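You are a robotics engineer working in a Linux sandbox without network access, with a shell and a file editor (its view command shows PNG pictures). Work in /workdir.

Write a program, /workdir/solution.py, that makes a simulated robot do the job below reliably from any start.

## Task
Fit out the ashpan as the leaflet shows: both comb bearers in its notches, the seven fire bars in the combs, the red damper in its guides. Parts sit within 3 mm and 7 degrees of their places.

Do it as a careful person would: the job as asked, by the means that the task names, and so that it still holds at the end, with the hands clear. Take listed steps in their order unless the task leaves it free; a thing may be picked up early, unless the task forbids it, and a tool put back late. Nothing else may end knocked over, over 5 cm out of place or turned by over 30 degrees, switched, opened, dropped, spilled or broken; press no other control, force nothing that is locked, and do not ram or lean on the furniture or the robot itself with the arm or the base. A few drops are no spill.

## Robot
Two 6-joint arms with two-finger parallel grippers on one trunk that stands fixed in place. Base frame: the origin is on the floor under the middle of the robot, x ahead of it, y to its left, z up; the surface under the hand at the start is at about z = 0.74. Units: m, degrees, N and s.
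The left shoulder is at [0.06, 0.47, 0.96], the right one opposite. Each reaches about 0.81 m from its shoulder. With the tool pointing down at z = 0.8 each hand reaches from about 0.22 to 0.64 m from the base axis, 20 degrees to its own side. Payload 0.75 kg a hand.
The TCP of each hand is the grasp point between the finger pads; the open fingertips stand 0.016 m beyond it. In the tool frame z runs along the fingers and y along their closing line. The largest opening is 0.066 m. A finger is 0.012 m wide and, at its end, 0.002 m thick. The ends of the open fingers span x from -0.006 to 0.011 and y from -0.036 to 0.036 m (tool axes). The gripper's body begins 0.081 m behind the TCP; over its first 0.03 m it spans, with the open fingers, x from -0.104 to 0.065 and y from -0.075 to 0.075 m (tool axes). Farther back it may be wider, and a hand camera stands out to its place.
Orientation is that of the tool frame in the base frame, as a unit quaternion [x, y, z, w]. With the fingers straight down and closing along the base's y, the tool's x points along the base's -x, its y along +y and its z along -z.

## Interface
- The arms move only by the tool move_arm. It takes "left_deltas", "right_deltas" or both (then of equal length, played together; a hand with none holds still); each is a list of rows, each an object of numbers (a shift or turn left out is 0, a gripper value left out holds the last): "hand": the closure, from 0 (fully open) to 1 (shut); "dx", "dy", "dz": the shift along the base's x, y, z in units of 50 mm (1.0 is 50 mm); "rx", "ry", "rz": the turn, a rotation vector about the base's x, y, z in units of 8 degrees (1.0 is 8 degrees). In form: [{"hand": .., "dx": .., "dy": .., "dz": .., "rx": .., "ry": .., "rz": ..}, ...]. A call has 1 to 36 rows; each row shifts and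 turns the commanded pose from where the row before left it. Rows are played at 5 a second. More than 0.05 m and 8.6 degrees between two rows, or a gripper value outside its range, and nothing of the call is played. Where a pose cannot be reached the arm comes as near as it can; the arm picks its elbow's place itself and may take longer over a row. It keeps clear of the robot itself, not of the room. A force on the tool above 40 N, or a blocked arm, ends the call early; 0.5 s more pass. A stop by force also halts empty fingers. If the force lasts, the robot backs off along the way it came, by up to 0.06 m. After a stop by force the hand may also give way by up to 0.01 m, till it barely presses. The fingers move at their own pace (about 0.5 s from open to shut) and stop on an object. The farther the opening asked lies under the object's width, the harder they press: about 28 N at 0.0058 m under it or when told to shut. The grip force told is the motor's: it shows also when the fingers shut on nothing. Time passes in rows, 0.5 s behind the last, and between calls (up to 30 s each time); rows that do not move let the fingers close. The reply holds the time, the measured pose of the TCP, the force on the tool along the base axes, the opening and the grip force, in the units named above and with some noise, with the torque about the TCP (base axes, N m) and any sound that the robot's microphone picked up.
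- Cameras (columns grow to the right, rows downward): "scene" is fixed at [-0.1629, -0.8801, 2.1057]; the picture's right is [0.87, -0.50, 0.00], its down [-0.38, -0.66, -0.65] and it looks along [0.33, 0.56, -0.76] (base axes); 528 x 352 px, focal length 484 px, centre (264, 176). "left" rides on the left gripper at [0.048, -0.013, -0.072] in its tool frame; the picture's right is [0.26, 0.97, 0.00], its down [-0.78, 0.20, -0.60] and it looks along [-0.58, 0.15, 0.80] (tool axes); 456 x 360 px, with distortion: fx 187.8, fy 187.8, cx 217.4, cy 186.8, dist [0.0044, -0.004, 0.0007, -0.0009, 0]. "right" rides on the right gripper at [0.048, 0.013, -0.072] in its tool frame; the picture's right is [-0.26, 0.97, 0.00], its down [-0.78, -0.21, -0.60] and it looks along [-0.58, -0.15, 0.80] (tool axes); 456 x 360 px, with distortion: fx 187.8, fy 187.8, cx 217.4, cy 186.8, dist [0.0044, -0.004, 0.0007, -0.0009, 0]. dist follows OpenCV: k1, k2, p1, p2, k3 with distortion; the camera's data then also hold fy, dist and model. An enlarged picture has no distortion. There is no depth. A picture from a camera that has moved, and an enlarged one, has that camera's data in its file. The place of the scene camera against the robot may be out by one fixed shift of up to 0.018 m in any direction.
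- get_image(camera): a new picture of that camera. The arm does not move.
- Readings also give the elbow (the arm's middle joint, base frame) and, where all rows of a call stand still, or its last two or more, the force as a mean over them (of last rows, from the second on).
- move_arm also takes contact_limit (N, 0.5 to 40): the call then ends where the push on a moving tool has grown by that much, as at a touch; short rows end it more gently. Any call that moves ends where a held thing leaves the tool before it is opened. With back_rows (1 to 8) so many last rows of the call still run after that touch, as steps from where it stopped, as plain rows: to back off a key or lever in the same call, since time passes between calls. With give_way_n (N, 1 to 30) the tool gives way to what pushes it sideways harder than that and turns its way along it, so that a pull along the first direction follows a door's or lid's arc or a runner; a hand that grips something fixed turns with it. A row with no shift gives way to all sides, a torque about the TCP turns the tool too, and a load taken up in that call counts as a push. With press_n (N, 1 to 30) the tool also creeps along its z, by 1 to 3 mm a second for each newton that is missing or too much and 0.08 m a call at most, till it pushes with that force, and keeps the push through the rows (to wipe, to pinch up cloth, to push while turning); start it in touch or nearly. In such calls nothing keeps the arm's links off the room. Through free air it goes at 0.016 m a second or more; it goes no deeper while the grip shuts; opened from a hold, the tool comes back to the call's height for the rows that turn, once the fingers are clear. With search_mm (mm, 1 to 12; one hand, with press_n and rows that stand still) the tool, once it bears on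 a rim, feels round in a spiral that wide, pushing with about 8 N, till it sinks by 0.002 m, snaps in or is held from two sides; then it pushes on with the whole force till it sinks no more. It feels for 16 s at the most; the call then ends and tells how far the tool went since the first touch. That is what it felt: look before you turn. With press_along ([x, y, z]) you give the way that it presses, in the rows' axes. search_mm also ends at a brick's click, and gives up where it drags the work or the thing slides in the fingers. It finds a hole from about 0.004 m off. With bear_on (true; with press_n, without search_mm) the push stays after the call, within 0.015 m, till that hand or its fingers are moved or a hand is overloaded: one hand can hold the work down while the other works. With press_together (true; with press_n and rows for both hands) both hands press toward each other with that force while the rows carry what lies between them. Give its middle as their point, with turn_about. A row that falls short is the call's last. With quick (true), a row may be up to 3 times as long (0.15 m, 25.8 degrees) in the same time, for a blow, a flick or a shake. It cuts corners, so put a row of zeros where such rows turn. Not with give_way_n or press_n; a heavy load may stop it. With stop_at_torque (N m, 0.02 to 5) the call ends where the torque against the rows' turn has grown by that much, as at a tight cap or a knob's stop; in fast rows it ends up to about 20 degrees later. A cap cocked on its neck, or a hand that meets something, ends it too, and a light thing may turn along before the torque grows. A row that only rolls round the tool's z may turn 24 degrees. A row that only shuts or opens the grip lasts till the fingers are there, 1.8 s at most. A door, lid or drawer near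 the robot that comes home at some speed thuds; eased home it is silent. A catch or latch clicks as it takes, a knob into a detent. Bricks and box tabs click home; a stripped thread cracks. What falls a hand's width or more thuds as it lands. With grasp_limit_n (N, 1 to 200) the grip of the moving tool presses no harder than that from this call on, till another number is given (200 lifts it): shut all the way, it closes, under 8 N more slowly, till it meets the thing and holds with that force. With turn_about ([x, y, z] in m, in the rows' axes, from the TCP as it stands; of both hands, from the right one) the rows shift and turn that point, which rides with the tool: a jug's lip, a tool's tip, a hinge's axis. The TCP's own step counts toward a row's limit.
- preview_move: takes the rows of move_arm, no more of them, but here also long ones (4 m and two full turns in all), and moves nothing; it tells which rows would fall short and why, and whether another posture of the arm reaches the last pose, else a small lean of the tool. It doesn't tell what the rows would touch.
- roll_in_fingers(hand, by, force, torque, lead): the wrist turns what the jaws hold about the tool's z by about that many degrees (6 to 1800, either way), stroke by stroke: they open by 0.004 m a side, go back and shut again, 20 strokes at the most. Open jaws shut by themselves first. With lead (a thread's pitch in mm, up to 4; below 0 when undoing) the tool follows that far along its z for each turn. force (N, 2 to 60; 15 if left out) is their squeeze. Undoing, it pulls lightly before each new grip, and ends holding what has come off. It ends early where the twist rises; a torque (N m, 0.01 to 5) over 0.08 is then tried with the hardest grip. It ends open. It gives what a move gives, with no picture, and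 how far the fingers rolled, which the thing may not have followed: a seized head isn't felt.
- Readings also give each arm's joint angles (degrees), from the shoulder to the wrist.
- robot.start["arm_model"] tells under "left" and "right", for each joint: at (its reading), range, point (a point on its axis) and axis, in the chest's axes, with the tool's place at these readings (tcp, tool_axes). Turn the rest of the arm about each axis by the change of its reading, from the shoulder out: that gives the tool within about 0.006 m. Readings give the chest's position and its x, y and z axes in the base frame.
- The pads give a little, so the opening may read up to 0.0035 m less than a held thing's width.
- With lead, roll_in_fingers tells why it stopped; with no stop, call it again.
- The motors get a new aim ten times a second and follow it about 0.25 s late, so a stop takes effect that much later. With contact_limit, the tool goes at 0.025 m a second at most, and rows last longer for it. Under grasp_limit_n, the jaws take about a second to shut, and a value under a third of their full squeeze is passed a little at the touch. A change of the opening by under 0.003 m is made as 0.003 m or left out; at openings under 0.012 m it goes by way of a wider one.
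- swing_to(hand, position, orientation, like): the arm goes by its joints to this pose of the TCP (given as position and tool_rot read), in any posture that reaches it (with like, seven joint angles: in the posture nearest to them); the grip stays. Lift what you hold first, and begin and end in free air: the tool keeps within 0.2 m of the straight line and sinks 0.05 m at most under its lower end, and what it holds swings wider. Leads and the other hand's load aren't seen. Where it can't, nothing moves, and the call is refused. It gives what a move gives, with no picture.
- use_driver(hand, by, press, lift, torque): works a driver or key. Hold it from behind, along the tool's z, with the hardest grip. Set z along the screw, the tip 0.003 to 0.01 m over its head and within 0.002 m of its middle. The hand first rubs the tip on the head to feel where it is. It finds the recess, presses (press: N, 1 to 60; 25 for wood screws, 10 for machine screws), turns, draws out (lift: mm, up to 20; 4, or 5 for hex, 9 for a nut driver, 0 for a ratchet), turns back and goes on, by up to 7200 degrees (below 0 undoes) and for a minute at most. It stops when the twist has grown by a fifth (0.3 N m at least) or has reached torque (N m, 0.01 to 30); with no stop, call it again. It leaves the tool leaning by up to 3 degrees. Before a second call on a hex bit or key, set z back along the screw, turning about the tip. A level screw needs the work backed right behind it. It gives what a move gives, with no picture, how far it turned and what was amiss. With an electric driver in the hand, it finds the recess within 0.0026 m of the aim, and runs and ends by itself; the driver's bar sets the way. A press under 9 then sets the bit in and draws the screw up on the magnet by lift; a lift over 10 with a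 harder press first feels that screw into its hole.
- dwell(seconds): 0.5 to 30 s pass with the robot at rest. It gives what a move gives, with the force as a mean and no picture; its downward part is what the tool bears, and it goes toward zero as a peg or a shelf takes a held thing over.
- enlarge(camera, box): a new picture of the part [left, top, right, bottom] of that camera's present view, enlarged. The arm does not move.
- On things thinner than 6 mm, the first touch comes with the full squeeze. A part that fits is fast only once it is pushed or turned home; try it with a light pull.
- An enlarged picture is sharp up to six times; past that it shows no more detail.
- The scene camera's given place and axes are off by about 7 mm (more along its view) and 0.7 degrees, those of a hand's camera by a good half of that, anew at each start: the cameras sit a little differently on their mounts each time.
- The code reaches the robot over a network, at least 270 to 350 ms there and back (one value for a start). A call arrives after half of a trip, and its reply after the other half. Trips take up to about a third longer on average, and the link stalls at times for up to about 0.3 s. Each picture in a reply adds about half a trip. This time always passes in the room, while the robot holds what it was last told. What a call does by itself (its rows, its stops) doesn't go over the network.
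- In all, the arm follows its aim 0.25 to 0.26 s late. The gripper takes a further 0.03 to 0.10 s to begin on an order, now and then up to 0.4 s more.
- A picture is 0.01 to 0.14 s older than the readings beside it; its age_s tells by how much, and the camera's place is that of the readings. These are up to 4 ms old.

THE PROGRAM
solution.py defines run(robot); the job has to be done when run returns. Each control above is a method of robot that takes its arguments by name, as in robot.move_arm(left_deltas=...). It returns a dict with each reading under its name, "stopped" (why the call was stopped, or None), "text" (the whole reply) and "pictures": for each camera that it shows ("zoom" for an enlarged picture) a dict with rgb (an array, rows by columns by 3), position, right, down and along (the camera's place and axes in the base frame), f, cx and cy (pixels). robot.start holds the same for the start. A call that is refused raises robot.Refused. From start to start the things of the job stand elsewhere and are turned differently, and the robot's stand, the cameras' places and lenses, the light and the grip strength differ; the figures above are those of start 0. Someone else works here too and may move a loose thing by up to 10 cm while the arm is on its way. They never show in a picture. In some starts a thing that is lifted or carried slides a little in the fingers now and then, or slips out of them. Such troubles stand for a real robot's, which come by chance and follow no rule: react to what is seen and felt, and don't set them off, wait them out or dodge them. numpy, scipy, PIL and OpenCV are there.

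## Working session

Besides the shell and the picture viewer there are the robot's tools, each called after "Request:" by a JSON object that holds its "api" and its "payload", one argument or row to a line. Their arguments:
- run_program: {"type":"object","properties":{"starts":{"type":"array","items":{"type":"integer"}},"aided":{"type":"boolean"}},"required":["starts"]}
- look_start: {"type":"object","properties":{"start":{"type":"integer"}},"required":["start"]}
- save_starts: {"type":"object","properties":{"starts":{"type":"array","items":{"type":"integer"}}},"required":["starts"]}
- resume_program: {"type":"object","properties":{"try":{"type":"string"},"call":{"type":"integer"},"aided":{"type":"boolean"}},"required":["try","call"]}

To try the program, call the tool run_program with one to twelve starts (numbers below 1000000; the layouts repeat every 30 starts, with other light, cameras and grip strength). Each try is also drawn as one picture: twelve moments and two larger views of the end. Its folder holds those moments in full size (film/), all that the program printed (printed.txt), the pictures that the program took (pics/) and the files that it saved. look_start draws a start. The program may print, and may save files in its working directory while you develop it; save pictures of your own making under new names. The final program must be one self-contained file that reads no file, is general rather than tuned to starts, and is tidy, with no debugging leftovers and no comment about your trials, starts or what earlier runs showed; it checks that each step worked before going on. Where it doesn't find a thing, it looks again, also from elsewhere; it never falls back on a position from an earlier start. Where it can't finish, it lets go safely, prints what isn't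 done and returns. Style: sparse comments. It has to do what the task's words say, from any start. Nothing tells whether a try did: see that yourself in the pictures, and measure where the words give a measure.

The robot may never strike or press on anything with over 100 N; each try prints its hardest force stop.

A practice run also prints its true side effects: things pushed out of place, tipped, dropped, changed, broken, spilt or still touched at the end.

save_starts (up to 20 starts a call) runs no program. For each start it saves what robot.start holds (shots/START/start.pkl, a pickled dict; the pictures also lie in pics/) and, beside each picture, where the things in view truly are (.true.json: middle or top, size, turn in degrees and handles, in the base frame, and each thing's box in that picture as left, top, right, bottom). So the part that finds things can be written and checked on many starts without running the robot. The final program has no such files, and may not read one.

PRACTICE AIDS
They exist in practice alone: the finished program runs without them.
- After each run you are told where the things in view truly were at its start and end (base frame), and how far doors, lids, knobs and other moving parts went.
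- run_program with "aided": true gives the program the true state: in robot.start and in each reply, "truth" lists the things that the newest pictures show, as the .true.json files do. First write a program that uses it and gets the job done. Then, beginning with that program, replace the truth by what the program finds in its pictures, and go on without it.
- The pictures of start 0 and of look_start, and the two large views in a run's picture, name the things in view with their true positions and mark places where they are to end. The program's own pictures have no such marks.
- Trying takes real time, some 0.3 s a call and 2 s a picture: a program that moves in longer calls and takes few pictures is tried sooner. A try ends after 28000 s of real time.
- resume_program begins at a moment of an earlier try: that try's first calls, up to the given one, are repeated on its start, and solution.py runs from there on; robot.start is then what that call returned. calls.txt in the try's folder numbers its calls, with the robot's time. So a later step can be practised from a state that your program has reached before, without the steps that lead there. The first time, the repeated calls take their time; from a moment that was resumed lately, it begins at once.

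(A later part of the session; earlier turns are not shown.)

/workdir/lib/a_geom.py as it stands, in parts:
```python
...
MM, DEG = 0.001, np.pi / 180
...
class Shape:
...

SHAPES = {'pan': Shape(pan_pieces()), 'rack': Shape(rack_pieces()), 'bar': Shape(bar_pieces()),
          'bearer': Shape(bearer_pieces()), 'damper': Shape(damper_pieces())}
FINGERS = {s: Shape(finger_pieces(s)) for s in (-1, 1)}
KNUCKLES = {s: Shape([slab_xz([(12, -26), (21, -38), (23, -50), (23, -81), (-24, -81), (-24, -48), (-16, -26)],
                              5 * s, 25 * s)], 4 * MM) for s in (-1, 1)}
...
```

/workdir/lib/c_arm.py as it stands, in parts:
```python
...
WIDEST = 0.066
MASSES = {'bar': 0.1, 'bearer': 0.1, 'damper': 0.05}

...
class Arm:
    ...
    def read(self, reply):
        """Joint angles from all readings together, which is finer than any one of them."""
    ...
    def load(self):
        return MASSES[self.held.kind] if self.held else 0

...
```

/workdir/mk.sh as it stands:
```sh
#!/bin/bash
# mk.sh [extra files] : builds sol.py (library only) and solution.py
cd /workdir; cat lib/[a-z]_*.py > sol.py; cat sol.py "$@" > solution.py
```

```bash
cd /workdir && cat lib/e_route.py lib/g_plan.py
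```

```text
    # ------------------------------------------------------------ keeping clear

    def room(self, arm, q, gap=None, skip=(), limit=0.03, other=True):
        """How far the arm and its load stay from the table, the known things and, by half, the other arm."""
        solids = arm.solids(q, gap)
        if arm.held:
            solids.append((arm.held.shape, arm.pose_at(q) @ arm.held.local))
        around = [t.solid() for t in self.things if t.known and t is not arm.held and t not in skip]
        limit = clearance(solids, around, min(limit, self.open_room(solids[:5] + solids[7:])))
        return clearance(solids, self.other(arm).solids(), 2 * limit) / 2 if other and limit > 0 else limit

    def open_room(self, solids):
        """Distance to the table, to the robot's own stand and to the space behind the work, where the leaflet leans."""
        x, y, z = np.vstack([apply(T, np.vstack(shape.pieces)) for shape, T in solids]).T
        back = np.full(len(x), 0.56)
        for left, right, far in self.backdrop:
            back = np.where((y > right - 0.1) & (y < left + 0.1), np.maximum(back, far + 0.04), back)
        stand = np.maximum.reduce([x - 0.185, z - 0.865, 0.8 - z])
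        return min((z - TABLE).min() + 2 * MM, (back + 0.45 * (z - TABLE) - x).min(), stand.min())

    def route(self, arm, goal, skip=()):
        """A clear path of joint angles to the goal, or None."""
        start = arm.joints.q
        need = min(0.018, *(0.9 * self.room(arm, q, skip=skip) - 1.5 * MM for q in (start, goal)))
        moved = np.linalg.norm((arm.nominal(goal) - arm.nominal(start))[:3, 3]) / 0.015
        t = np.linspace(0, 1, int(max(6, moved, np.abs(goal - start).max() / (5 * DEG))) + 1)[1:, None]
        for back, fold in ((0, 0), (5, 1), (11, 4), (20, 13), (35, 30), (55, 50)):
            hump = np.minimum(1, 3.5 * np.minimum(t, 1 - t)) * np.array([0, -back, fold, 0, back - fold, 0]) * DEG
            path = start + t * (goal - start) + hump
            if all(self.room(arm, q, skip=skip) >= need for q in RANDOM.permutation(path)):
                return path
        return None

    def go(self, arm, goal, skip=()):
        path = self.route(arm, goal, skip)
        if path is None:
            raise Setback(f'the {arm.side} arm finds no clear way')
        self.follow({arm: path})


def facing(yaw, lean):
    """Tool orientation: the camera looks toward yaw, and a positive lean turns it further down."""
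    return pose(turn=(0, 0, yaw)) @ pose(turn=(0, lean + np.pi, 0))


def viewpoint(arm, spot, distance, yaw, lean):
    """Joint angles that show the spot in the part of the picture that the fingers leave free."""
    T = facing(yaw, lean)
    camera = T @ arm.camera.local
    T[:3, 3] = spot - apply(camera, distance * unit(np.array([0, -0.55, 1])))
    return arm.solve(T)


def straight(arm, goal):
    """Joint angles that take the tool to the pose along a straight line."""
    start = arm.tool.pose()
    step = step_between(start, goal)
    n = int(np.linalg.norm(step[:3]) / (4 * MM)) + 1
    return [arm.solve(pose(start[:3, 3] + t * step[:3], t * step[3:]) @ pose(-start[:3, 3]) @ start)
            for t in np.arange(1, n + 1) / n]


# ---------------------------------------------------------------- grips and seats

# For each face of a part: its roll about the long axis, where the fingertips go (y, z), the width, the offsets from the middle.
FACES = {'bar': [(0, (0, -9), 12, (0, 12, -12, 24, -24)), (82, (3.3, -14.2), 27, (0, 14, -14, 24, -24)),
                 (-82, (-3.3, -14.2), 27, (0, 14, -14, 24, -24)), (180, (0, -12), 9, (0, 14, -14))],
         'bearer': [(0, (0, -16), 8, (0, 10.5, -10.5, 21, -21)), (90, (3, -12.5), 25, (10.5, -10.5, 31.5, -31.5)),
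                    (-90, (-3, -12.5), 25, (10.5, -10.5, 31.5, -31.5)), (180, (0, -10), 8, (0, 21, -21))],
         'damper': [(0, (0, -12), 3, (0, 8, -8)), (90, (1, -46), 44, (32, -32)), (-90, (-1, -46), 44, (32, -32))]}
HOVER = 0.06


class Grip:
    def __init__(self, face, offset, lean, yaw):
        roll, tip, width, _ = face
        self.roll, self.width = roll * DEG, width * MM
        self.face = pose(np.r_[0, tip] * MM, (self.roll, 0, 0))
        corner = 4.9 * MM * np.sin(abs(lean) * DEG) * (0.4 if roll == 0 else 1)
        self.local = self.face @ pose(turn=(0, 0, yaw)) @ pose((-offset * MM, 0, corner)) @ facing(0, lean * DEG) @ pose(-TIP)
        self.cost = (offset / 20) ** 2 + ((lean - 20) / 35) ** 2 + max(0, abs(lean) - 30) / 12

    def tool(self, part_pose, height=0):
        """Tool pose on a part, or that far out from the gripped face."""
        return part_pose @ pose(self.face[:3, 2] * height) @ self.local


GRIPS = {kind: [Grip(face, offset, lean, yaw) for face in faces for offset in face[3] for yaw in (0, np.pi)
                for lean in (-40, -28, -15, 0, 15, 28, 40)] for kind, faces in FACES.items()}


class Seat:
    """A part's place in the pan, and the stops (aside, up) on the way in."""
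    STOPS = {'bearer': [(0, 13)], 'bar': [(0, 12)], 'damper': [(-3, 43), (0.8, 43), (0, 30)]}

    def __init__(self, kind, name, place, yaw):
        self.kind, self.name, self.part = kind, name, None
        self.locals = [pose(np.array(place) * MM, (0, 0, yaw + flip)) for flip in (0, np.pi)]
        self.stops = [pose((0, aside * MM, up * MM)) for aside, up in self.STOPS[kind]]
        self.hover = pose((0, 0, 0.08 if kind == 'damper' else 0.05))


def leaflet_order():
    return ([Seat('bearer', f'comb bearer {i + 1}', (0, y, 54.5), 0) for i, y in enumerate((-65, 65))]
            + [Seat('bar', f'fire bar {i + 1}', (21 * (i - 3), 0, 60.5), np.pi / 2) for i in range(7)]
            + [Seat('damper', 'damper', (0, -93.3, 71.8), 0)])


def strain(arm, *poses):
    """Cost of holding the tool at these poses; infinite where the arm can't."""
    worst = 0
    for T in poses:
        q = arm.solve(T)
        if not arm.allows(q, 2 * DEG):
            return np.inf
        worst = max(worst, 2 * np.exp(-np.minimum(q - arm.LOW, arm.HIGH - q) / (8 * DEG)).sum() + (q[3] / 1.2) ** 2)
    return worst


class Planner:
    """Chooses arms and grips that take a part to a seat, through a hand-over if need be."""

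    def __init__(self, rig, pan):
        self.rig, self.pan = rig, pan

    def picks(self, part):
        T = part.pose()
        up = max(GRIPS[part.kind], key=lambda grip: (T @ grip.face)[2, 2]).roll
        costs = {(arm, grip): strain(arm, grip.tool(T), grip.tool(T, HOVER))
                 for arm in self.rig.arms for grip in GRIPS[part.kind] if grip.roll == up}
        return {key: cost + key[1].cost for key, cost in costs.items() if cost < np.inf}

    def put(self, arm, held, seat):
        """Cost and end pose in the pan, for a part that the arm holds with its tool at `held`."""
        pan = self.pan.pose()
        return min(((strain(arm, pan @ local @ held, pan @ seat.hover @ local @ held), local) for local in seat.locals),
                   key=lambda option: option[0])

    def puts(self, seat):
        costs = {(arm, grip): self.put(arm, grip.local, seat)[0]
                 for arm in self.rig.arms for grip in GRIPS[seat.kind] if grip.roll == 0}
        return {key: cost for key, cost in costs.items() if cost < np.inf}

    def choose(self, parts, seats):
        """The part for the first seat, such that all seats are filled with the least trouble."""
        picks, puts = [self.picks(part) for part in parts], [self.puts(seat) for seat in seats]
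        cost = np.array([[min([10] + [pick[key] + put[key] for key in pick if key in put]) + 10 * part.failures * (not k)
                          for part, pick in zip(parts, picks)] for k, put in enumerate(puts)])
        cost[0] -= 100
        return parts[linear_sum_assignment(cost)[1][0]]

    def opening(self, arm, grip, part):
        """The widest opening with which the fingers get down beside the part, or None."""
        for extra, need in ((12, 3), (7, 1.5), (5, 0.5)):
            gap = grip.width + extra * MM
            if all(self.rig.room(arm, arm.solve(grip.tool(part.pose(), height)), gap, [part], 5 * MM, False) > need * MM
                   for height in (0, 0.015, HOVER)):
                return gap
        return None

    def fits(self, arm, grip, seat):
        T = self.pan.pose() @ self.put(arm, grip.local, seat)[1] @ grip.local
        return self.rig.open_room(hand_solids(T, grip.width)) > 5 * MM

    def plan(self, part, seat):
        """Returns the arm, grip and opening for the pick, and the hand-over or None."""
        picks, puts = self.picks(part), self.puts(seat)
        for arm, grip in sorted(set(picks) & set(puts), key=lambda key: picks[key] + puts[key]):
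            gap = self.fits(arm, grip, seat) and self.opening(arm, grip, part)
            if gap and picks[arm, grip] + puts[arm, grip] < 10:
                return arm, grip, gap, None
        pairs = [(picks[arm, first] + puts[taker, second] + second.cost, arm, first, second)
                 for arm, first in picks for taker, second in puts if taker is not arm]
        gaps = {}
        for _, arm, first, second in sorted(pairs, key=lambda pair: pair[0]):
            if gaps.get((arm, first), True) and hands_apart(first, second) and self.fits(self.rig.other(arm), second, seat):
                gap = gaps[arm, first] = self.opening(arm, first, part)
                meeting = self.meeting(arm, first, second) if gap else None
                if meeting is not None:
                    return arm, first, gap, (meeting, second)
        raise Setback(f'no grip takes a {part.kind} to its seat')

    def meeting(self, giver, first, second):
        """A pose of the part in the air at which both arms can have their grips on it."""
        taker, options = self.rig.other(giver), []
        for x, yaw in itertools.product((0.34, 0.4), np.arange(12) * 30 * DEG):
            T = pose((x, 0, TABLE + 0.19), (0, 0, yaw)) @ pose(turn=(-(first.roll + second.roll) / 2, 0, 0))
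            options.append((strain(giver, first.tool(T), first.tool(T, HOVER))
                            + strain(taker, second.tool(T), second.tool(T, HOVER)), T))
        for cost, T in sorted(options, key=lambda option: option[0]):
            if cost < np.inf:
                one, two = (arm.solids(arm.solve(grip.tool(T)), grip.width) for arm, grip in ((giver, first), (taker, second)))
                if clearance(one[4:], two[4:], 0.03) > 0.025 and self.rig.open_room(one[:5] + two[:5]) > 0.02:
                    return T
        return None


def hands_apart(first, second):
    if np.linalg.norm((first.local - second.local)[:3, 3]) < 0.03:
        return False
    return all(clearance(hand_solids(first.tool(np.eye(4), a), first.width + 0.012),
                         hand_solids(second.tool(np.eye(4), b), second.width + 0.012), 0.02) > 0.015
               for a, b in ((0, 0), (0, 0.03), (0.03, 0)))
```

```bash
cd /workdir && cat lib/j_job.py x_first.py x_survey.py dev_truth.py dev_hooks.py devlog.py t_plan.py ov.py
```

```text
# ---------------------------------------------------------------- the job

HOME = np.array([10, -5, 105, 0, 75, 0]) * DEG
ENOUGH = {'pan': 0.5, 'rack': 0.4, 'bar': 0.55, 'bearer': 0.45, 'damper': 0.45}


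class Job:
    def __init__(self, robot):
        self.rig = rig = Rig(robot)
        rig.things = [Thing(rig.belief, kind) for kind in ['pan'] + 2 * ['rack'] + 2 * ['bearer'] + 7 * ['bar'] + ['damper']]
        self.pan, self.racks, self.parts = rig.things[0], rig.things[1:3], rig.things[3:]
        self.seats = leaflet_order()
        self.planner = Planner(rig, self.pan)

    def look(self, arm):
        rig = self.rig
        picture = rig.snap(arm)
        for thing in rig.things:
            thing.support = None
            if thing.known:
                edges = rig.edges(picture, thing)
                if edges.count >= 25:
                    thing.support = rig.measure(thing, arm.camera, edges, ENOUGH[thing.kind])
        return picture

    def park(self, arm):
        if np.abs(arm.joints.q - HOME * arm.mirror).max() > 5 * DEG:
            self.rig.go(arm, HOME * arm.mirror)

    def reach(self, arm, goal, free=True, pace=0.012):
        """Go straight to the pose; returns the tool's miss in the base axes."""
        self.rig.follow({arm: straight(arm, goal)}, pace, free)
        return step_between(goal, arm.tool.pose())[:3]

    def take(self, arm, part, grip, gap):
        rig = self.rig
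        rig.set_gap(arm, max(gap, 0.03))
        rig.go(arm, arm.solve(grip.tool(part.pose(), HOVER)))
        part.loosen(spread((1.5, 1.5, 0.3), (0.5, 0.3, 1)))
        self.look(arm)
        if gap < 0.03:
            rig.set_gap(arm, gap)
        for height in (0.02, 0):
            for _ in range(3):
                goal = grip.tool(part.pose(), height)
                miss = self.reach(arm, goal, free=height > 0)
                if abs(miss @ goal[:3, 1]) < 1.2 * MM and np.linalg.norm(miss) < (4 if height else 2) * MM:
                    break
        rig.set_gap(arm, 0)
        held = invert(arm.tool.pose()) @ part.pose()
        off = step_between(invert(grip.local), held)
        part.reset(arm.tool, pose(off[:3] * (1, 0, 1)) @ invert(grip.local), spread((1, 0.4, 1), (2, 2, 0.7)))
        arm.held, arm.grip = part, grip

    def let_go(self, arm, parent):
        part, grip = arm.held, arm.grip
        part.attach(parent)
        arm.held = None
        self.rig.set_gap(arm, max(arm.gap + 6 * MM, 12.5 * MM))
        self.reach(arm, pose((part.pose() @ grip.face)[:3, 2] * HOVER) @ arm.tool.pose(), pace=0.02)

    def check_load(self, arm):
        arm.held.loosen(spread((2, 0.1, 2), (0.5, 2, 0.2)))
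        self.look(arm)

    def put(self, arm, seat):
        rig, part = self.rig, arm.held
        local = self.planner.put(arm, invert(part.local), seat)[1]

        def goal(stop):
            return self.pan.pose() @ stop @ local @ invert(part.local)

        rig.go(arm, arm.solve(goal(seat.hover)))
        self.pan.loosen(spread((1, 1, 0), (0, 0, 0.5)))
        self.check_load(arm)
        for k, stop in enumerate(seat.stops):
            for _ in range(3):
                miss = self.reach(arm, goal(stop), free=k == 0)
                if k == 0:
                    self.look(arm)
                miss = step_between(goal(stop), arm.tool.pose())[:3] @ part.pose()[:3, :3]
                if (np.abs(miss) < np.array([2, 1.1, 2.2]) * MM).all():
                    break
        self.reach(arm, goal(pose((0, 0, 1.5 * MM))), free=False)
        self.let_go(arm, self.pan)
        part.loosen(spread(2, (3, 1.5, 1.5)))
        rig.set_gap(arm, 0.04)
        self.look(arm)
        seat.part = part

    def fit(self, seat):
        rig = self.rig
        spare = [p for p in self.parts if p.kind == seat.kind and p.known and all(s.part is not p for s in self.seats)]
        part = self.planner.choose(spare, [s for s in self.seats if s.kind == seat.kind and not s.part])
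        arm, grip, gap, relay = self.planner.plan(part, seat)
        self.park(rig.other(arm))
        self.take(arm, part, grip, gap)
        self.reach(arm, raised(arm.tool.pose(), HOVER), pace=0.02)
        self.check_load(arm)
        if relay:
            (meeting, grip), giver, arm = relay, arm, rig.other(arm)
            rig.go(giver, giver.solve(meeting @ invert(part.local)))
            self.check_load(giver)
            self.take(arm, part, grip, grip.width + 0.012)
            self.let_go(giver, arm.tool)
            self.check_load(arm)
            self.park(giver)
        self.put(arm, seat)

def run(robot):
    job=Job(robot); STATE['job']=job; rig=job.rig
    seed(job,which_layout(robot.start))
    L,R=rig.arms
    job.park(L)
    c=job.pan.pose()[:3,3]+(0,0,.03)
    for arm in (R,L):
        for d,yaw,lean in ((.27,-5,-16),(.24,80,10),(.2,-60,0)):
            q=viewpoint(arm,c,d,yaw*DEG*arm.sign,lean*DEG)
            if arm.allows(q): rig.go(arm,q); job.look(arm)
        job.park(arm)
    for seat in job.seats:
        job.fit(seat)
    for arm in (L,R): job.park(arm)

SURVEY = [(0.44, 0.07, 0.29, -5, -16), (0.45, 0.10, 0.26, 95, 15), (0.44, 0.17, 0.26, -100, -5), (0.54, 0.28, 0.28, -10, -12),
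          (0.40, 0.30, 0.25, 110, 20), (0.30, 0.33, 0.28, -20, 10)]
def run(robot):
    rig=Rig(robot)
    follow=rig.follow
    def spy(paths,**k):
        g={a:a.lag.gain.copy() for a in paths}
        follow(paths,**k)
        for a in paths:
            goal,way,tr=a.aim; NOTES.append(('lag',a.side,goal,way,tr,a.joints.q.copy(),g[a],0))
            print(a.side[0],(goal/DEG).round(),way.round(1),(a.joints.q-goal)/DEG,step_between(a.nominal(goal),a.nominal(a.joints.q))[:3]/MM)
    rig.follow=spy
    L,R=rig.arms
    home=np.array([10,-5,105,0,75,0])*DEG
    rig.go(L,home*L.mirror); 
    for arm in (R,L):
        for i,(x,y,d,yaw,lean) in enumerate(SURVEY):
            q=viewpoint(arm,np.array([x,y*arm.sign,TABLE+.02]),d,yaw*DEG*arm.sign,lean*DEG)
            print(arm.allows(q),arm.pose_at(q)[:3,3])
            if i==3: rig.set_gap(arm,.04)
            if i==4: rig.set_gap(arm,.066)
            rig.go(arm,q); rig.snap(arm); print('fingers',rig.last)
        rig.go(arm,home*arm.mirror)

def true_poses(layout):
    out=[]
    for k,x,y,z,yaw,tilt in LAYOUTS[layout]:
        h={'pan':-25,'bar':14,'bearer':12.5,'damper':34}[k]
        T=pose((x,y,z),(0,0,yaw*DEG))
        if tilt>60: T=T@pose(turn=(82*DEG*{18:1,25:1}[layout],0,0))
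        out.append((k,T@pose((0,.0035*(k=='pan'),h*MM))))
    d=[l for l in LAYOUTS[layout] if l[0]=='damper'][0]
    out+=[('rack',pose((d[1],d[2]+.066+dy,TABLE))) for dy in (0,.404)]
    return out
def seed(job,layout):
    todo=list(job.rig.things)
    for k,T in true_poses(layout):
        t=[t for t in todo if t.kind==k][0]; todo.remove(t)
        t.reset(None,T,spread((1.5,1.5,.3),(.2,.2,1)) if k in('pan','rack') else spread((1.5,1.5,.5),(3,2,1))); t.known=True
    job.rig.backdrop=[]
    for t in job.rig.things:
        P=apply(t.pose(),t.shape.cloud); job.rig.backdrop.append((P[:,1].max(),P[:,1].min(),P[:,0].max()))

def draw(pic,rig,scale=1.3):
    im=cv2.resize((pic.rgb*np.where(pic.free,1,.75)[:,:,None]).astype(np.uint8),None,fx=scale,fy=scale,interpolation=cv2.INTER_CUBIC)
    for t in rig.things:
        if t.known:
            e=rig.edges(pic,t); col=(0,255,0) if (t.support or 0)>=ENOUGH[t.kind] else (255,0,255)
            for u in pic.project(apply(invert(pic.arm.camera.pose())@t.pose(),e.points))*scale: im[int(u[1]),int(u[0])]=col
    return im
STATE={'n':0,'job':None}
def name_of(t): return t.kind[:3]+str(STATE['job'].rig.things.index(t))
def hook(cls,name,after):
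    f=getattr(cls,name)
    def g(self,*a,**k):
        out=f(self,*a,**k); after(self,out,*a,**k); return out
    setattr(cls,name,g)
def after_look(job,pic,arm,*a,**k):
    STATE['job']=job; n=len(job.rig.robot.log)-1
    NOTES.append(('look',n,cv2.imencode('.jpg',draw(pic,job.rig)[:,:,::-1],[1,92])[1].tobytes(),[(t.kind,t.pose(),t.known,t.support) for t in job.rig.things]))
    s=' '.join('%s:%.2f'%(name_of(t),t.support) for t in job.rig.things if t.support is not None)
    print('  #%d look'%n,arm.side[0],s)
    if arm.held: print('      held off',step_between(invert(arm.grip.local),arm.held.local)/spread(1,1),'doubt',arm.held.doubt(arm.tool)/spread(1,1))
hook(Job,'look',after_look)
def after_reach(job,miss,arm,goal,*a,**k):
    r=job.rig.robot.log[-1][2]; print('  #%d reach'%(len(job.rig.robot.log)-1),arm.side[0],'z %.1f'%((goal[2,3]-TABLE)/MM),'miss',miss/MM,'F',np.array(r[arm.side+'_contact_force']),'gap %.1f'%(arm.gap/MM))
hook(Job,'reach',after_reach)
def after_gap(rig,out,arm,gap):
    r=rig.robot.log[-1][2]; print('  #%d gap'%(len(rig.robot.log)-1),arm.side[0],'%.1f -> %.1f'%(gap/MM,arm.gap/MM),r[arm.side+'_grasp_force'],'t',r['time'])
hook(Rig,'set_gap',after_gap)
def gname(g):
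    T=invert(g.face)@g.local@pose(TIP); z=T[:3,2]; s=np.sign(-T[0,0])
    return 'r%.0f o%.0f l%.0f'%(g.roll/DEG,-T[0,3]*s/MM,np.degrees(np.arcsin(-z[0]*s)))
hook(Planner,'plan',lambda p,o,part,seat: print('PLAN',seat.name,name_of(part),o[0].side,gname(o[1]),o[2],o[3] and gname(o[3][1])))
def after_put(job,out,arm,seat):
    p=seat.part
    if p: print('  SEATED',seat.name,min((step_between(l,invert(job.pan.pose())@p.pose())/spread(1,1) for l in seat.locals),key=lambda v:abs(v[5])),'doubt',p.doubt(job.pan)/spread(1,1))
hook(Job,'put',after_put)
def which_layout(start):
    c=[t['centre'] for t in start['truth'] if t['name']=='ashpan'][0]
    return int(np.argmin([np.linalg.norm(np.array([l[1:4] for l in L if l[0]=='pan'][0])-c) for L in LAYOUTS]))


import pickle, time, traceback
np.set_printoptions(precision=2, suppress=True, linewidth=200)
class Spy:
    def __init__(s, robot):
        s.r, s.start, s.Refused, s.log = robot, robot.start, robot.Refused, [('start', {}, robot.start)]
    def __getattr__(s, name):
        def call(**k):
            try: out = getattr(s.r, name)(**k)
            except s.r.Refused as e:
                s.log.append((name, k, ('refused', str(e)))); print('REFUSED', name, e); raise
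            keep = dict(out)
            if out.get('pictures'):
                keep['pictures'] = {c: {**p, 'rgb': cv2.imencode('.png', p['rgb'], [cv2.IMWRITE_PNG_COMPRESSION, 1])[1].tobytes()} for c, p in out['pictures'].items()}
            s.log.append((name, k, keep)); return out
        return call
NOTES = []
_run = run
def run(robot):
    spy = Spy(robot)
    try: _run(spy)
    except Exception: traceback.print_exc()
    finally:
        if getattr(robot, 'replay', False) is not True: pickle.dump((spy.log, NOTES), open('log.pkl', 'wb'))
from sol import *
from layouts import LAYOUTS
exec(open('dev_truth.py').read())
import pickle,time,sys
np.set_printoptions(precision=2,suppress=True,linewidth=200)
def gname(g):
    T=invert(g.face)@g.local@pose(TIP); z=T[:3,2]; s=np.sign(-T[0,0])
    return 'r%.0f o%.0f l%.0f'%(g.roll/DEG,-T[0,3]*s/MM,np.degrees(np.arcsin(-z[0]*s)))
for L in (eval(sys.argv[1])):
    class R: start=pickle.load(open(f'shots/{L}/start.pkl','rb'))
    job=Job(R); seed(job,L); t0=time.time(); out=[]
    for a in job.rig.arms: a.joints.q=HOME*a.mirror
    for seat in job.seats:
        spare=[p for p in job.parts if p.kind==seat.kind and all(s.part is not p for s in job.seats)]
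        part=job.planner.choose(spare,[s for s in job.seats if s.kind==seat.kind and not s.part])
        try:
            arm,grip,gap,relay=job.planner.plan(part,seat)
            out.append('%s %s g%.0f'%(arm.side[0],gname(grip),(gap-grip.width)/MM)+(' => '+gname(relay[1]) if relay else ''))
        except Setback as e: out.append('FAIL '+str(part.pose()[:2,3]))
        seat.part=part; part.reset(job.pan,seat.locals[0],np.zeros(6))
    print(L,'%.0fs'%(time.time()-t0),' | '.join(out).replace('r0 ','').replace(' g12',''),flush=True)
import sys,pickle,cv2,glob,numpy as np
from mont import montage
log,N=pickle.load(open(glob.glob(f'runs/{sys.argv[1]}/log.pkl')[0],'rb'))
L=[n for n in N if n[0]=='look']; want=eval(sys.argv[2])
L=[n for n in L if n[1] in want][:12]
montage([cv2.imdecode(np.frombuffer(n[2],np.uint8),1)[:,:,::-1] for n in L],3 if len(L)<=9 else 4,'v/a.png',[n[1] for n in L])
```

```bash
cd /workdir && ls; ls runs v | head -100; cat hand_ov.py mont.py plot.py; ls runs/015_*/ | head -30
```

```text
an1.py
an2.py
an3.py
an4.py
an5.py
an6.py
an7.py
ba2.pkl
cal1.pkl
cal1.py
cal2.py
chk1.py
dev_ba.py
dev_ba2.py
dev_ba3.py
dev_cad.py
dev_hooks.py
dev_rect.py
dev_truth.py
devlog.py
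fing1.py
fing2.py
hand_ov.py
layouts.py
lib
mk.sh
mktruth.py
mont.py
ov.py
pics
plot.py
runs
shots
sol.py
solution.py
src
start0
t_ekf.py
t_plan.py
tools_layouts.py
v
x_first.py
x_servo.py
x_servo2.py
x_servo3.py
x_servo4.py
x_survey.py
runs:
002_start1
004_start4
005_start4
006_start4
007_start4
008_start4
009_start4
010_start0
010_start18
011_start0
012_start0
013_start0
014_start0
014_start1
015_start0
015_start12

v:
a.png
b.png
scenes0.png
scenes1.png
scenes2.png
scenes3.png
scenes4.png
from sol import *
import pickle,sys
from mont import montage
def wire(im,pic,solids,s):
    for (shape,T),col in zip(solids,[(0,255,0)]*2+[(255,255,0)]*2+[(0,255,255)]*9):
        P=apply(T,shape.points); P=P[P[:,2]>.008]
        for u in pic.project(P)*s:
            if 0<=u[0]<im.shape[1] and 0<=u[1]<im.shape[0]: cv2.circle(im,(int(u[0]),int(u[1])),1,col,-1)
def bright(rgb,s): return cv2.resize((255*(rgb/255.)**.55).astype(np.uint8),None,fx=s,fy=s,interpolation=cv2.INTER_CUBIC)
ims=[]
log=pickle.load(open('runs/009_start4/log.pkl','rb'))
for l in [l for l in log if l['kind']=='pic' and l['tag']=='ext']:
    ims.append(bright(l['pic']['rgb'],1.1))
montage(ims,3,'v/b.png')
log,N=pickle.load(open('runs/015_start0/log.pkl','rb')); ims=[]
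gap={'left':.066,'right':.066}
for i,(name,k,r) in enumerate(log):
    if name=='move_arm': gap={s:r[s+'_finger_gap'] for s in gap}
    if i in (12,55,99,70,7,197):
        side=k['camera']; d=dict(r['pictures'][side]); d['rgb']=cv2.imdecode(np.frombuffer(d['rgb'],np.uint8),1); pic=Picture(d)
        im=bright(pic.rgb,1.3); wire(im,pic,hand_solids(invert(MOUNTS[side]),gap[side])[:4],1.3); ims.append(im)
montage(ims,3,'v/a.png')
import sys,pickle,cv2,numpy as np
def montage(ims,cols,path,labels=None):
    h=max(i.shape[0] for i in ims); w=max(i.shape[1] for i in ims)
    rows=(len(ims)+cols-1)//cols
    M=np.zeros((rows*h,cols*w,3),np.uint8)
    for k,i in enumerate(ims):
        i=np.ascontiguousarray(i[:,:,::-1]).copy()
        if labels is not None: cv2.putText(i,str(labels[k]),(5,18),0,0.55,(0,255,255),2)
        M[k//cols*h:k//cols*h+i.shape[0],k%cols*w:k%cols*w+i.shape[1]]=i
    cv2.imwrite(path,M)
if __name__=='__main__':
    log=pickle.load(open(sys.argv[1],'rb'))
    P=[l for l in log if l['kind']=='pic']
    idx=eval(sys.argv[2]); cols=int(sys.argv[3]); s=float(sys.argv[4]) if len(sys.argv)>4 else 1
    idx=[i for i in idx if i<len(P)]
    montage([cv2.resize(P[i]['pic']['rgb'],None,fx=s,fy=s,interpolation=cv2.INTER_CUBIC) for i in idx],cols,'v/a.png',idx)
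import cv2,numpy as np
def panel(x,y,c=None,title='',w=330,h=260,line=False):
    im=np.full((h,w,3),255,np.uint8); x=np.asarray(x,float); y=np.asarray(y,float)
    x0,x1,y0,y1=x.min(),x.max(),y.min(),y.max(); dx=(x1-x0)*.05+1e-9; dy=(y1-y0)*.05+1e-9; x0-=dx;x1+=dx;y0-=dy;y1+=dy
    X=lambda v:int(40+(v-x0)/(x1-x0)*(w-45)); Y=lambda v:int(h-20-(v-y0)/(y1-y0)*(h-40))
    def ticks(a,b):
        s=10**np.floor(np.log10((b-a)/4)); s*=[m for m in (1,2,5,10) if (b-a)/(s*m)<=7][0]
        return np.arange(np.ceil(a/s),np.floor(b/s)+1)*s
    for t in ticks(x0,x1): cv2.line(im,(X(t),20),(X(t),h-20),(120,)*3 if abs(t)<1e-12 else (225,)*3); cv2.putText(im,'%g'%round(t,6),(X(t)-10,h-6),0,.35,(0,0,0))
    for t in ticks(y0,y1): cv2.line(im,(40,Y(t)),(w-5,Y(t)),(120,)*3 if abs(t)<1e-12 else (225,)*3); cv2.putText(im,'%g'%round(t,6),(2,Y(t)+4),0,.35,(0,0,0))
    if c is None: col=np.tile([200,0,0],(len(x),1))
    else:
        c=np.asarray(c,float); col=cv2.applyColorMap((255*(c-c.min())/(np.ptp(c)+1e-9)).astype(np.uint8)[:,None],cv2.COLORMAP_TURBO)[:,0]
    for i in range(len(x)):
        cv2.circle(im,(X(x[i]),Y(y[i])),2,tuple(map(int,col[i])),-1,cv2.LINE_AA)
        if line and i: cv2.line(im,(X(x[i-1]),Y(y[i-1])),(X(x[i]),Y(y[i])),tuple(map(int,col[i])),1,cv2.LINE_AA)
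    cv2.putText(im,title,(40,13),0,.42,(0,0,0)); return im
def show(grid,path='v/a.png'): cv2.imwrite(path,np.vstack([np.hstack(r) for r in grid]))
runs/015_start0/:
calls.txt
film
film.png
log.pkl
pics
printed.txt
solution.py

runs/015_start12/:
calls.txt
film
film.png
log.pkl
pics
printed.txt
solution.py
```

View /workdir/start0/pics/000_scene.png

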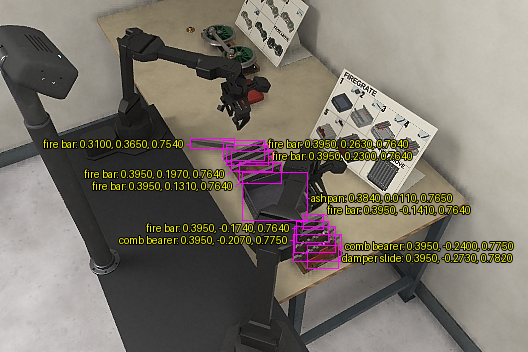

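View /workdir/runs/015_start12/film.png

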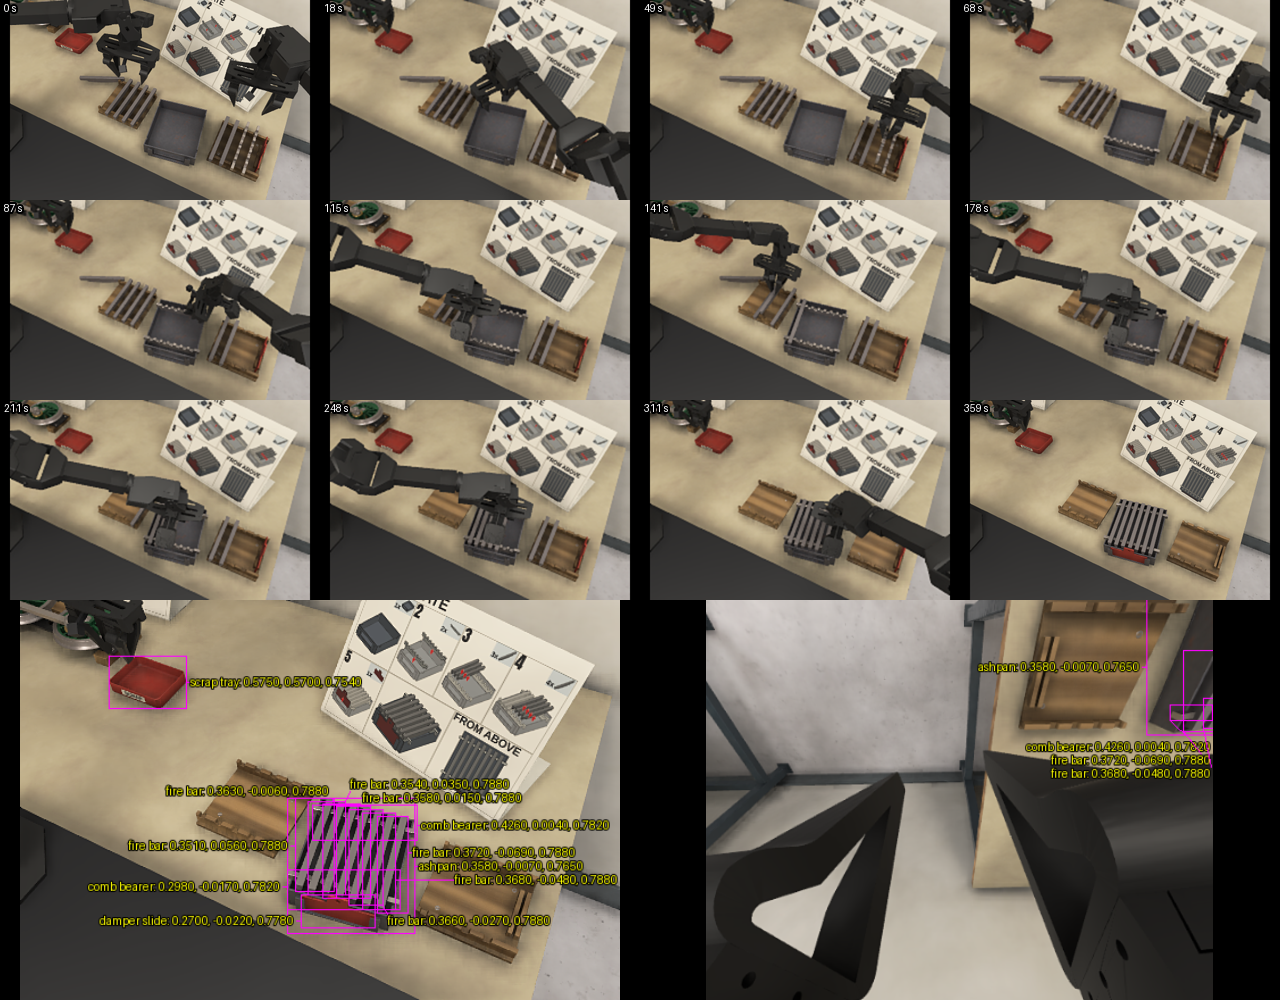

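```bash
cd /workdir && head -c 7000 runs/015_start12/printed.txt
```

```text
  #5 look r pan0:0.71 rac1:0.43 rac2:0.59 bea3:0.66 bea4:0.59 bar5:0.98 bar6:0.91 bar7:0.92 bar8:0.91 bar9:0.92 bar10:0.88 bar11:0.86 dam12:0.71
  #7 look r pan0:0.75 rac1:0.47 bea3:0.70 bea4:0.62 bar10:0.83 bar11:0.80 dam12:0.82
  #9 look r pan0:0.77 rac1:0.65 rac2:0.43 bar5:0.93 bar6:0.74 bar7:0.91 bar8:0.83 bar9:0.90 bar10:0.92
  #12 look l pan0:0.71 rac1:0.51 rac2:0.52 bea3:0.68 bea4:0.64 bar5:0.93 bar6:0.88 bar7:0.85 bar8:0.91 bar9:0.86 bar10:0.94 bar11:0.91 dam12:0.76
  #14 look l pan0:0.74 rac2:0.52 bar5:0.88 bar6:0.83 bar7:0.87 bar8:0.92 bar9:0.90
PLAN comb bearer 1 bea3 right r0 o-0 l15 0.02 None
  #16 gap r 30.0 -> 30.0 0.0 t 37.0
  #18 look r pan0:0.73 rac1:0.68 bea3:0.60 bea4:0.72 bar10:0.83 bar11:0.94 dam12:0.81
  #19 gap r 20.0 -> 20.0 0.0 t 41.9
  #20 reach r z 66.3 miss [-0.62 -0.64 -0.39] F [0.8 1.2 1. ] gap 20.0
  #21 reach r z 46.3 miss [-0.1  -0.58  0.51] F [0.6 0.  0.8] gap 20.0
  #22 gap r 0.0 -> 7.7 32.0 t 46.9
  #23 reach r z 106.7 miss [-2.68 -0.98 -3.56] F [-0.7 -0.2 -4.5] gap 7.7
  #24 look r pan0:0.93 rac1:0.62 bea3:0.75 bea4:0.67 bar10:0.67 bar11:0.96 dam12:0.83
      held off [ 0.2  -0.17  0.19 -0.54 -0.1  -0.43] doubt [0.19 0.19 0.43 0.28 0.45 0.18]
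  #26 look r pan0:0.76 rac1:0.26 bea3:0.82 bar10:0.91
      held off [ 0.23 -0.04  0.03 -0.3  -0.26 -0.55] doubt [0.19 0.16 0.38 0.26 0.41 0.16]
  #27 reach r z 66.7 miss [-0.25 -0.87 -1.1 ] F [ 1.1  0.9 -0.5] gap 7.7
  #28 look r pan0:0.77 rac1:0.43 bea3:0.83
      held off [ 0.23 -0.05  0.02 -0.4  -0.28 -0.53] doubt [0.15 0.14 0.29 0.2  0.29 0.13]
  #29 reach r z 55.1 miss [-0.06  0.18  0.55] F [-3.5 -3.1  0.8] gap 7.7
  #30 gap r 13.7 -> 13.7 0.0 t 58.7
  #31 reach r z 116.0 miss [-0.28  0.23  2.45] F [-0.6  1.2 -1.8] gap 13.7
  #32 gap r 40.0 -> 39.8 0.1 t 61.9
  #33 look r pan0:0.77 rac1:0.52 bea3:0.67 bea4:0.66 bar10:0.75 bar11:0.80 dam12:0.84
  SEATED comb bearer 1 [-0.16  0.33  0.92 -1.96 -0.02 -0.35] doubt [0.23 0.22 0.28 0.72 0.26 0.14]
PLAN comb bearer 2 bea4 right r0 o-10 l28 0.015 None
  #34 gap r 30.0 -> 29.7 0.1 t 64.0
  #36 look r pan0:0.72 rac1:0.62 bea4:0.58 bar10:0.77 bar11:0.84 dam12:0.81
  #37 gap r 15.0 -> 14.7 0.0 t 69.5
  #38 reach r z 64.6 miss [-1.34 -0.55  0.19] F [ 0.  -1.   1.5] gap 14.7
  #39 reach r z 44.6 miss [1.19 0.17 1.43] F [-2.8 -1.4  1.3] gap 14.7
  #40 gap r 0.0 -> 7.7 32.4 t 74.5
  #41 reach r z 105.9 miss [-0.34 -0.62 -2.21] F [-0.1  0.  -3.3] gap 7.7
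  #42 look r pan0:0.99 rac1:0.64 bea4:0.80 bar10:0.67 bar11:0.82 dam12:0.81
      held off [ 0.98 -0.07  1.91  0.12  0.49  0.04] doubt [0.19 0.18 0.34 0.31 0.31 0.16]
  #44 look r pan0:0.88 rac2:0.79 bea3:0.77 bea4:0.84
      held off [0.94 0.01 1.88 0.19 0.39 0.06] doubt [0.18 0.15 0.34 0.27 0.3  0.14]
  #45 reach r z 66.5 miss [ 0.54 -0.68  0.18] F [-0.3  0.8 -0.6] gap 7.7
  #46 look r pan0:0.83 bea3:0.68 bea4:0.80
      held off [0.92 0.01 1.93 0.17 0.41 0.03] doubt [0.14 0.13 0.26 0.22 0.23 0.12]
  #47 reach r z 55.1 miss [0.58 0.94 2.56] F [-3.9 -3.7  1.9] gap 7.7
  #48 gap r 13.7 -> 13.7 0.1 t 86.6
  #49 reach r z 118.2 miss [0.73 0.06 2.17] F [ 0.  -0.1 -1.1] gap 13.7
  #50 gap r 40.0 -> 39.8 0.0 t 90.0
  #51 look r pan0:0.86 rac1:0.62 rac2:0.78 bea3:0.70 bea4:0.67 bar9:0.96 bar10:0.85 bar11:0.79
  SEATED comb bearer 2 [ 0.61  1.08  0.58 -1.89  0.16  0.1 ] doubt [0.23 0.21 0.28 0.71 0.24 0.13]
PLAN fire bar 1 bar6 left r0 o-0 l15 0.024 None
  #53 gap l 30.0 -> 30.0 0.0 t 96.4
  #55 look l pan0:0.91 rac2:0.65 bea4:0.81 bar5:0.86 bar6:0.95 bar7:0.97 bar8:0.89 bar9:0.85
  #56 gap l 24.0 -> 23.9 0.2 t 101.1
  #57 reach l z 64.3 miss [-0.35 -0.02 -0.41] F [-0.5 -0.1  1. ] gap 23.9
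  #58 reach l z 44.3 miss [-0.54  0.45 -0.1 ] F [-0.7  0.8  0. ] gap 23.9
  #59 gap l 0.0 -> 11.3 32.3 t 106.3
  #60 reach l z 103.7 miss [-1.78 -0.12 -3.36] F [ 0.5  0.2 -3.7] gap 11.3
  #61 look l pan0:0.92 rac2:0.61 bea4:0.88 bar5:0.95 bar6:0.90 bar7:0.96 bar8:0.87 bar9:0.69
      held off [-0.18  0.21  2.67  0.99 -2.99  0.26] doubt [2.24 0.25 1.14 2.   1.51 0.35]
  #63 look l pan0:0.88 rac1:0.50 rac2:0.58 bea4:0.71 bar6:0.71 bar7:0.93 bar8:0.90 bar9:0.90 bar10:0.77 bar11:0.78
      held off [ 0.71  0.05 -0.06  0.67 -1.06  0.1 ] doubt [3.   0.23 1.11 2.05 1.36 0.31]
  #64 reach l z 78.3 miss [-1.34  0.66 -0.68] F [ 0.6  0.6 -1.2] gap 11.3
  #65 look l pan0:0.88 rac1:0.38 rac2:0.60 bea4:0.81 bar6:0.71 bar7:0.91 bar8:0.94 bar9:0.95 bar10:0.79 bar11:0.82
      held off [ 0.78 -0.04 -0.28  0.56 -0.94  0.12] doubt [3.   0.21 0.98 2.05 1.14 0.26]
  #66 reach l z 67.5 miss [-0.51  0.34  0.96] F [-2.6  2.8 -0.8] gap 11.3
  #67 gap l 17.3 -> 17.4 0.0 t 121.1
  #68 reach l z 128.9 miss [-0.29 -0.64  2.09] F [ 0.7 -0.1 -2. ] gap 17.4
  #69 gap l 40.0 -> 40.3 0.1 t 124.2
  #70 look l pan0:0.86 rac1:0.53 rac2:0.62 bea3:0.73 bea4:0.68 bar6:0.92 bar7:0.91 bar8:0.92 bar9:0.93 bar10:0.84 bar11:0.97 dam12:0.00
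  SEATED fire bar 1 [ 0.5   0.58  0.9  -0.58  5.74 -0.07] doubt [1.08 0.23 0.56 2.75 1.38 0.3 ]
PLAN fire bar 2 bar8 left r0 o-0 l15 0.024 None
  #71 gap l 30.0 -> 30.2 0.1 t 126.5
  #73 look l pan0:0.78 rac2:0.52 bea4:0.72 bar5:0.98 bar6:0.90 bar7:0.88 bar8:0.90 bar9:0.97
  #74 gap l 24.0 -> 24.4 0.1 t 134.3
  #75 reach l z 64.1 miss [ 0.24 -0.02  0.72] F [0.5 0.8 1.2] gap 24.4
  #76 reach l z 44.1 miss [-0.63  0.2  -0.4 ] F [ 0.3 -1.1  1.7] gap 24.4
  #77 gap l 0.0 -> 11.2 32.3 t 139.3
  #78 reach l z 103.6 miss [-0.06  0.85 -3.94] F [ 0.8  0.6 -4.1] gap 11.1
  #79 look l pan0:0.83 rac2:0.47 bea4:0.75 bar5:0.86 bar6:0.90 bar7:0.87 bar8:0.95 bar9:0.96
      held off [-1.05  0.1   0.98  0.5  -1.74  0.07] doubt [2.24 0.24 1.11 2.01 1.46 0.32]
  #81 look l pan0:0.88 rac1:0.50 rac2:0.59 bea4:0.72 bar6:0.84 bar7:0.96 bar8:0.77 bar9:0.87 bar10:0.84 bar11:0.80
      held off [-0.7   0.04 -0.2   0.35 -4.01  0.04] doubt [3.   0.22 1.14 2.06 1.39 0.3 ]
  #82 reach l z 78.0 miss [ 0.38  0.06 -1.  ] F [ 1.1 -0.3 -1.1] gap 11.1
  #83 look l pan0:0.93 rac1:0.54 rac2:0.60 bea3:0.76 bea4:0.82 bar6:0.91 bar8:0.68 bar9:0.94 bar10:0.77 bar11:0.80
      held off [-0.66  0.01 -0.32  0.28 -4.6   0.08] doubt [3.   0.21 1.03 2.06 1.18 0.26]
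  #84 reach l z 67.3 miss [0.39 0.2  0.11] F [ 0.6  1.6 -1.3] gap 11.1
  #85 gap l 17.1 -> 17.1 0.1 t 154.0
  #86 reach l z 127.0 miss [-0.1  -0.56  2.17] F [-0.5 -0.1 -2.4] gap 17.1
  #87 gap l 40.0 -> 40.0 0.0 t 157.3
  #88 look l pan0:0.83 rac1:0.59 rac2:0.58 bea3:0.69 bea4:0.69 bar6:0.92 bar7:0.92 bar8:0.90 bar9:0.94 bar10:0.88 bar11:0.94
  SEATED fire bar 2 [ 0.67  2.04 -1.96  0.56  1.79 -0.16] doubt [1.16 0.29 1.76 2.93 1.58 0.25]
PLAN fire bar 3 bar5 left r0 o0 l15 0.024 None
  #89 gap l 30.0 -> 30.1 0.1 t 159.4
  #91 look l rac2:0.40 bar5:0.78
  #92 gap l 24.0 -> 24.1 0.0 t 165.3
  #93 reach l z 54.4 miss [ 0.12  0.47 -0.  ] F [0.1 0.  1.6] gap 24.1
  #94 reach l z 34.5 miss [ 1.7  -0.09  0.76] F [-2.6  1.5  1. ] gap 24.1
  #95 reach l z 34.5 miss [ 0.39 -0.12 -0.32] F [ 3.8 -2.1 -2.7] gap 24.1
  #96 gap l 0.0 -> 11.2 32.0 t 171.7
  #97 reach l z 94.2 miss [ 0.48  0.11 -0.21] F [ 0.3 -0.3 -4.8] gap 11.2
  #98 loo
```

```bash
cd /workdir && python - <<'E'
import re
s=open('lib/a_geom.py').read()
old=s[s.index("KNUCKLES = "):s.index("PALM = ")]
s=s.replace(old,"KNUCKLES = {s: Shape(knuckle_pieces(s), 4 * MM) for s in (-1, 1)}\n")
s=s.replace('''SHAPES = {''','''def knuckle_pieces(side):
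    layers = (-24, -15, 12, 6, 22), (-38, -21, 20, 6, 33), (-52, -24, 22, 7, 39), (-81, -24, 22, 7, 39)
    return [[(x, side * y, z) for z, x0, x1, y0, y1 in layers for x in (x0, x1) for y in (y0, y1)]]


SHAPES = {''')
open('lib/a_geom.py','w').write(s)
s=open('lib/c_arm.py').read()
s=s.replace("MASSES = {'bar': 0.1, 'bearer': 0.1, 'damper': 0.05}","MASSES = {'bar': 0.27, 'bearer': 0.2, 'damper': 0.1}")
open('lib/c_arm.py','w').write(s)
s=open('lib/g_plan.py').read()
s=s.replace("0, 60.5), np.pi / 2)","0, 61.8), np.pi / 2)")
open('lib/g_plan.py','w').write(s)
E
./mk.sh; python hand_ov.py; python - <<'E'
import pickle
log,N=pickle.load(open('/workdir/runs/015_start0/log.pkl','rb'))
for i in (55,56):
    r=log[i][2]; print(log[i][0],list(r.keys()), r.get('truth'))
E
```

```text
get_image ['stopped', 'text', 'taken', 'truth', 'pictures'] [{'name': 'ashpan', 'centre': [0.384, 0.011, 0.765], 'size': [0.162, 0.189, 0.05], 'yaw': -97.0, 'tilt': 0, 'foot_top_z': [0.74, 0.79]}, {'name': 'comb bearer', 'centre': [0.324, 0.019, 0.782], 'size': [0.176, 0.008, 0.025], 'yaw': -97.0, 'tilt': 0, 'foot_top_z': [0.77, 0.795]}, {'name': 'comb bearer', 'centre': [0.452, 0.002, 0.782], 'size': [0.176, 0.008, 0.025], 'yaw': -97.0, 'tilt': 0, 'foot_top_z': [0.77, 0.795]}, {'name': 'fire bar', 'centre': [0.395, 0.263, 0.764], 'size': [0.17, 0.012, 0.028], 'yaw': 0.0, 'tilt': 0, 'foot_top_z': [0.75, 0.778]}, {'name': 'fire bar', 'centre': [0.395, 0.23, 0.764], 'size': [0.17, 0.012, 0.028], 'yaw': 0.0, 'tilt': 0, 'foot_top_z': [0.75, 0.778]}, {'name': 'fire bar', 'centre': [0.395, 0.197, 0.764], 'size': [0.17, 0.012, 0.028], 'yaw': 0.0, 'tilt': 0, 'foot_top_z': [0.75, 0.778]}, {'name': 'fire bar', 'centre': [0.31, 0.365, 0.754], 'size': [0.17, 0.012, 0.028], 'yaw': 143.0, 'tilt': 2, 'foot_top_z':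 [0.737, 0.771]}, {'name': 'fire bar', 'centre': [0.395, 0.131, 0.764], 'size': [0.17, 0.012, 0.028], 'yaw': 0.0, 'tilt': 0, 'foot_top_z': [0.75, 0.778]}, {'name': 'fire bar', 'centre': [0.395, -0.141, 0.764], 'size': [0.17, 0.012, 0.028], 'yaw': 0.0, 'tilt': 0, 'foot_top_z': [0.75, 0.778]}, {'name': 'fire bar', 'centre': [0.395, -0.174, 0.764], 'size': [0.17, 0.012, 0.028], 'yaw': 0.0, 'tilt': 0, 'foot_top_z': [0.75, 0.778]}, {'name': 'damper slide', 'centre': [0.395, -0.273, 0.782], 'size': [0.114, 0.003, 0.068], 'yaw': 0.0, 'tilt': 0, 'foot_top_z': [0.748, 0.816]}, {'name': 'firegrate leaflet', 'centre': [0.798, 0.029, 0.873], 'size': [0.42, 0.193, 0.265], 'yaw': -79.0, 'tilt': 0, 'foot_top_z': [0.74, 1.005]}]
move_arm ['stopped', 'text', 'time', 'left_position', 'left_tool_rot', 'left_contact_force', 'left_mean force', 'left_torque', 'left_finger_gap', 'left_grasp_force', 'left_joint angles', 'left_elbow', 'right_position', 'right_tool_rot', 'right_contact_force', 'right_mean force', 'right_torque', 'right_finger_gap', 'right_grasp_force', 'right_joint angles', 'right_elbow', "left joints allow a turn about the tool's z of", 'chest position', 'chest axes', 'truth', 'pictures'] [{'name': 'ashpan', 'centre': [0.384, 0.011, 0.765], 'size': [0.162, 0.189, 0.05], 'yaw': -97.0, 'tilt': 0, 'foot_top_z': [0.74, 0.79]}, {'name': 'comb bearer', 'centre': [0.324, 0.019, 0.782], 'size': [0.176, 0.008, 0.025], 'yaw': -97.0, 'tilt': 0, 'foot_top_z': [0.77, 0.795]}, {'name': 'comb bearer', 'centre': [0.452, 0.002, 0.782], 'size': [0.176, 0.008, 0.025], 'yaw': -97.0, 'tilt': 0, 'foot_top_z': [0.77, 0.795]}, {'name': 'fire bar', 'centre': [0.395, 0.263, 0.764], 'size': [0.17, 0.012, 0.028], 'yaw': 0.0, 'tilt': 0, 'foot_top_z': [0.75, 0.778]}, {'name': 'fire bar', 'centre': [0.395, 0.23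, 0.764], 'size': [0.17, 0.012, 0.028], 'yaw': 0.0, 'tilt': 0, 'foot_top_z': [0.75, 0.778]}, {'name': 'fire bar', 'centre': [0.395, 0.197, 0.764], 'size': [0.17, 0.012, 0.028], 'yaw': 0.0, 'tilt': 0, 'foot_top_z': [0.75, 0.778]}, {'name': 'fire bar', 'centre': [0.31, 0.365, 0.754], 'size': [0.17, 0.012, 0.028], 'yaw': 143.0, 'tilt': 2, 'foot_top_z': [0.737, 0.771]}, {'name': 'fire bar', 'centre': [0.395, 0.131, 0.764], 'size': [0.17, 0.012, 0.028], 'yaw': 0.0, 'tilt': 0, 'foot_top_z': [0.75, 0.778]}, {'name': 'fire bar', 'centre': [0.395, -0.141, 0.764], 'size': [0.17, 0.012, 0.028], 'yaw': 0.0, 'tilt': 0, 'foot_top_z': [0.75, 0.778]}, {'name': 'fire bar', 'centre': [0.395, -0.174, 0.764], 'size': [0.17, 0.012, 0.028], 'yaw': 0.0, 'tilt': 0, 'foot_top_z': [0.75, 0.778]}, {'name': 'damper slide', 'centre': [0.395, -0.273, 0.782], 'size': [0.114, 0.003, 0.068], 'yaw': 0.0, 'tilt': 0, 'foot_top_z': [0.748, 0.816]}, {'name': 'firegrate leaflet', 'centre': [0.798, 0.029, 0.873], 'size': [0.42, 0.193, 0.265], 'yaw': -79.0, 'tilt': 0, 'foot_top_z': [0.74, 1.005]}]
```

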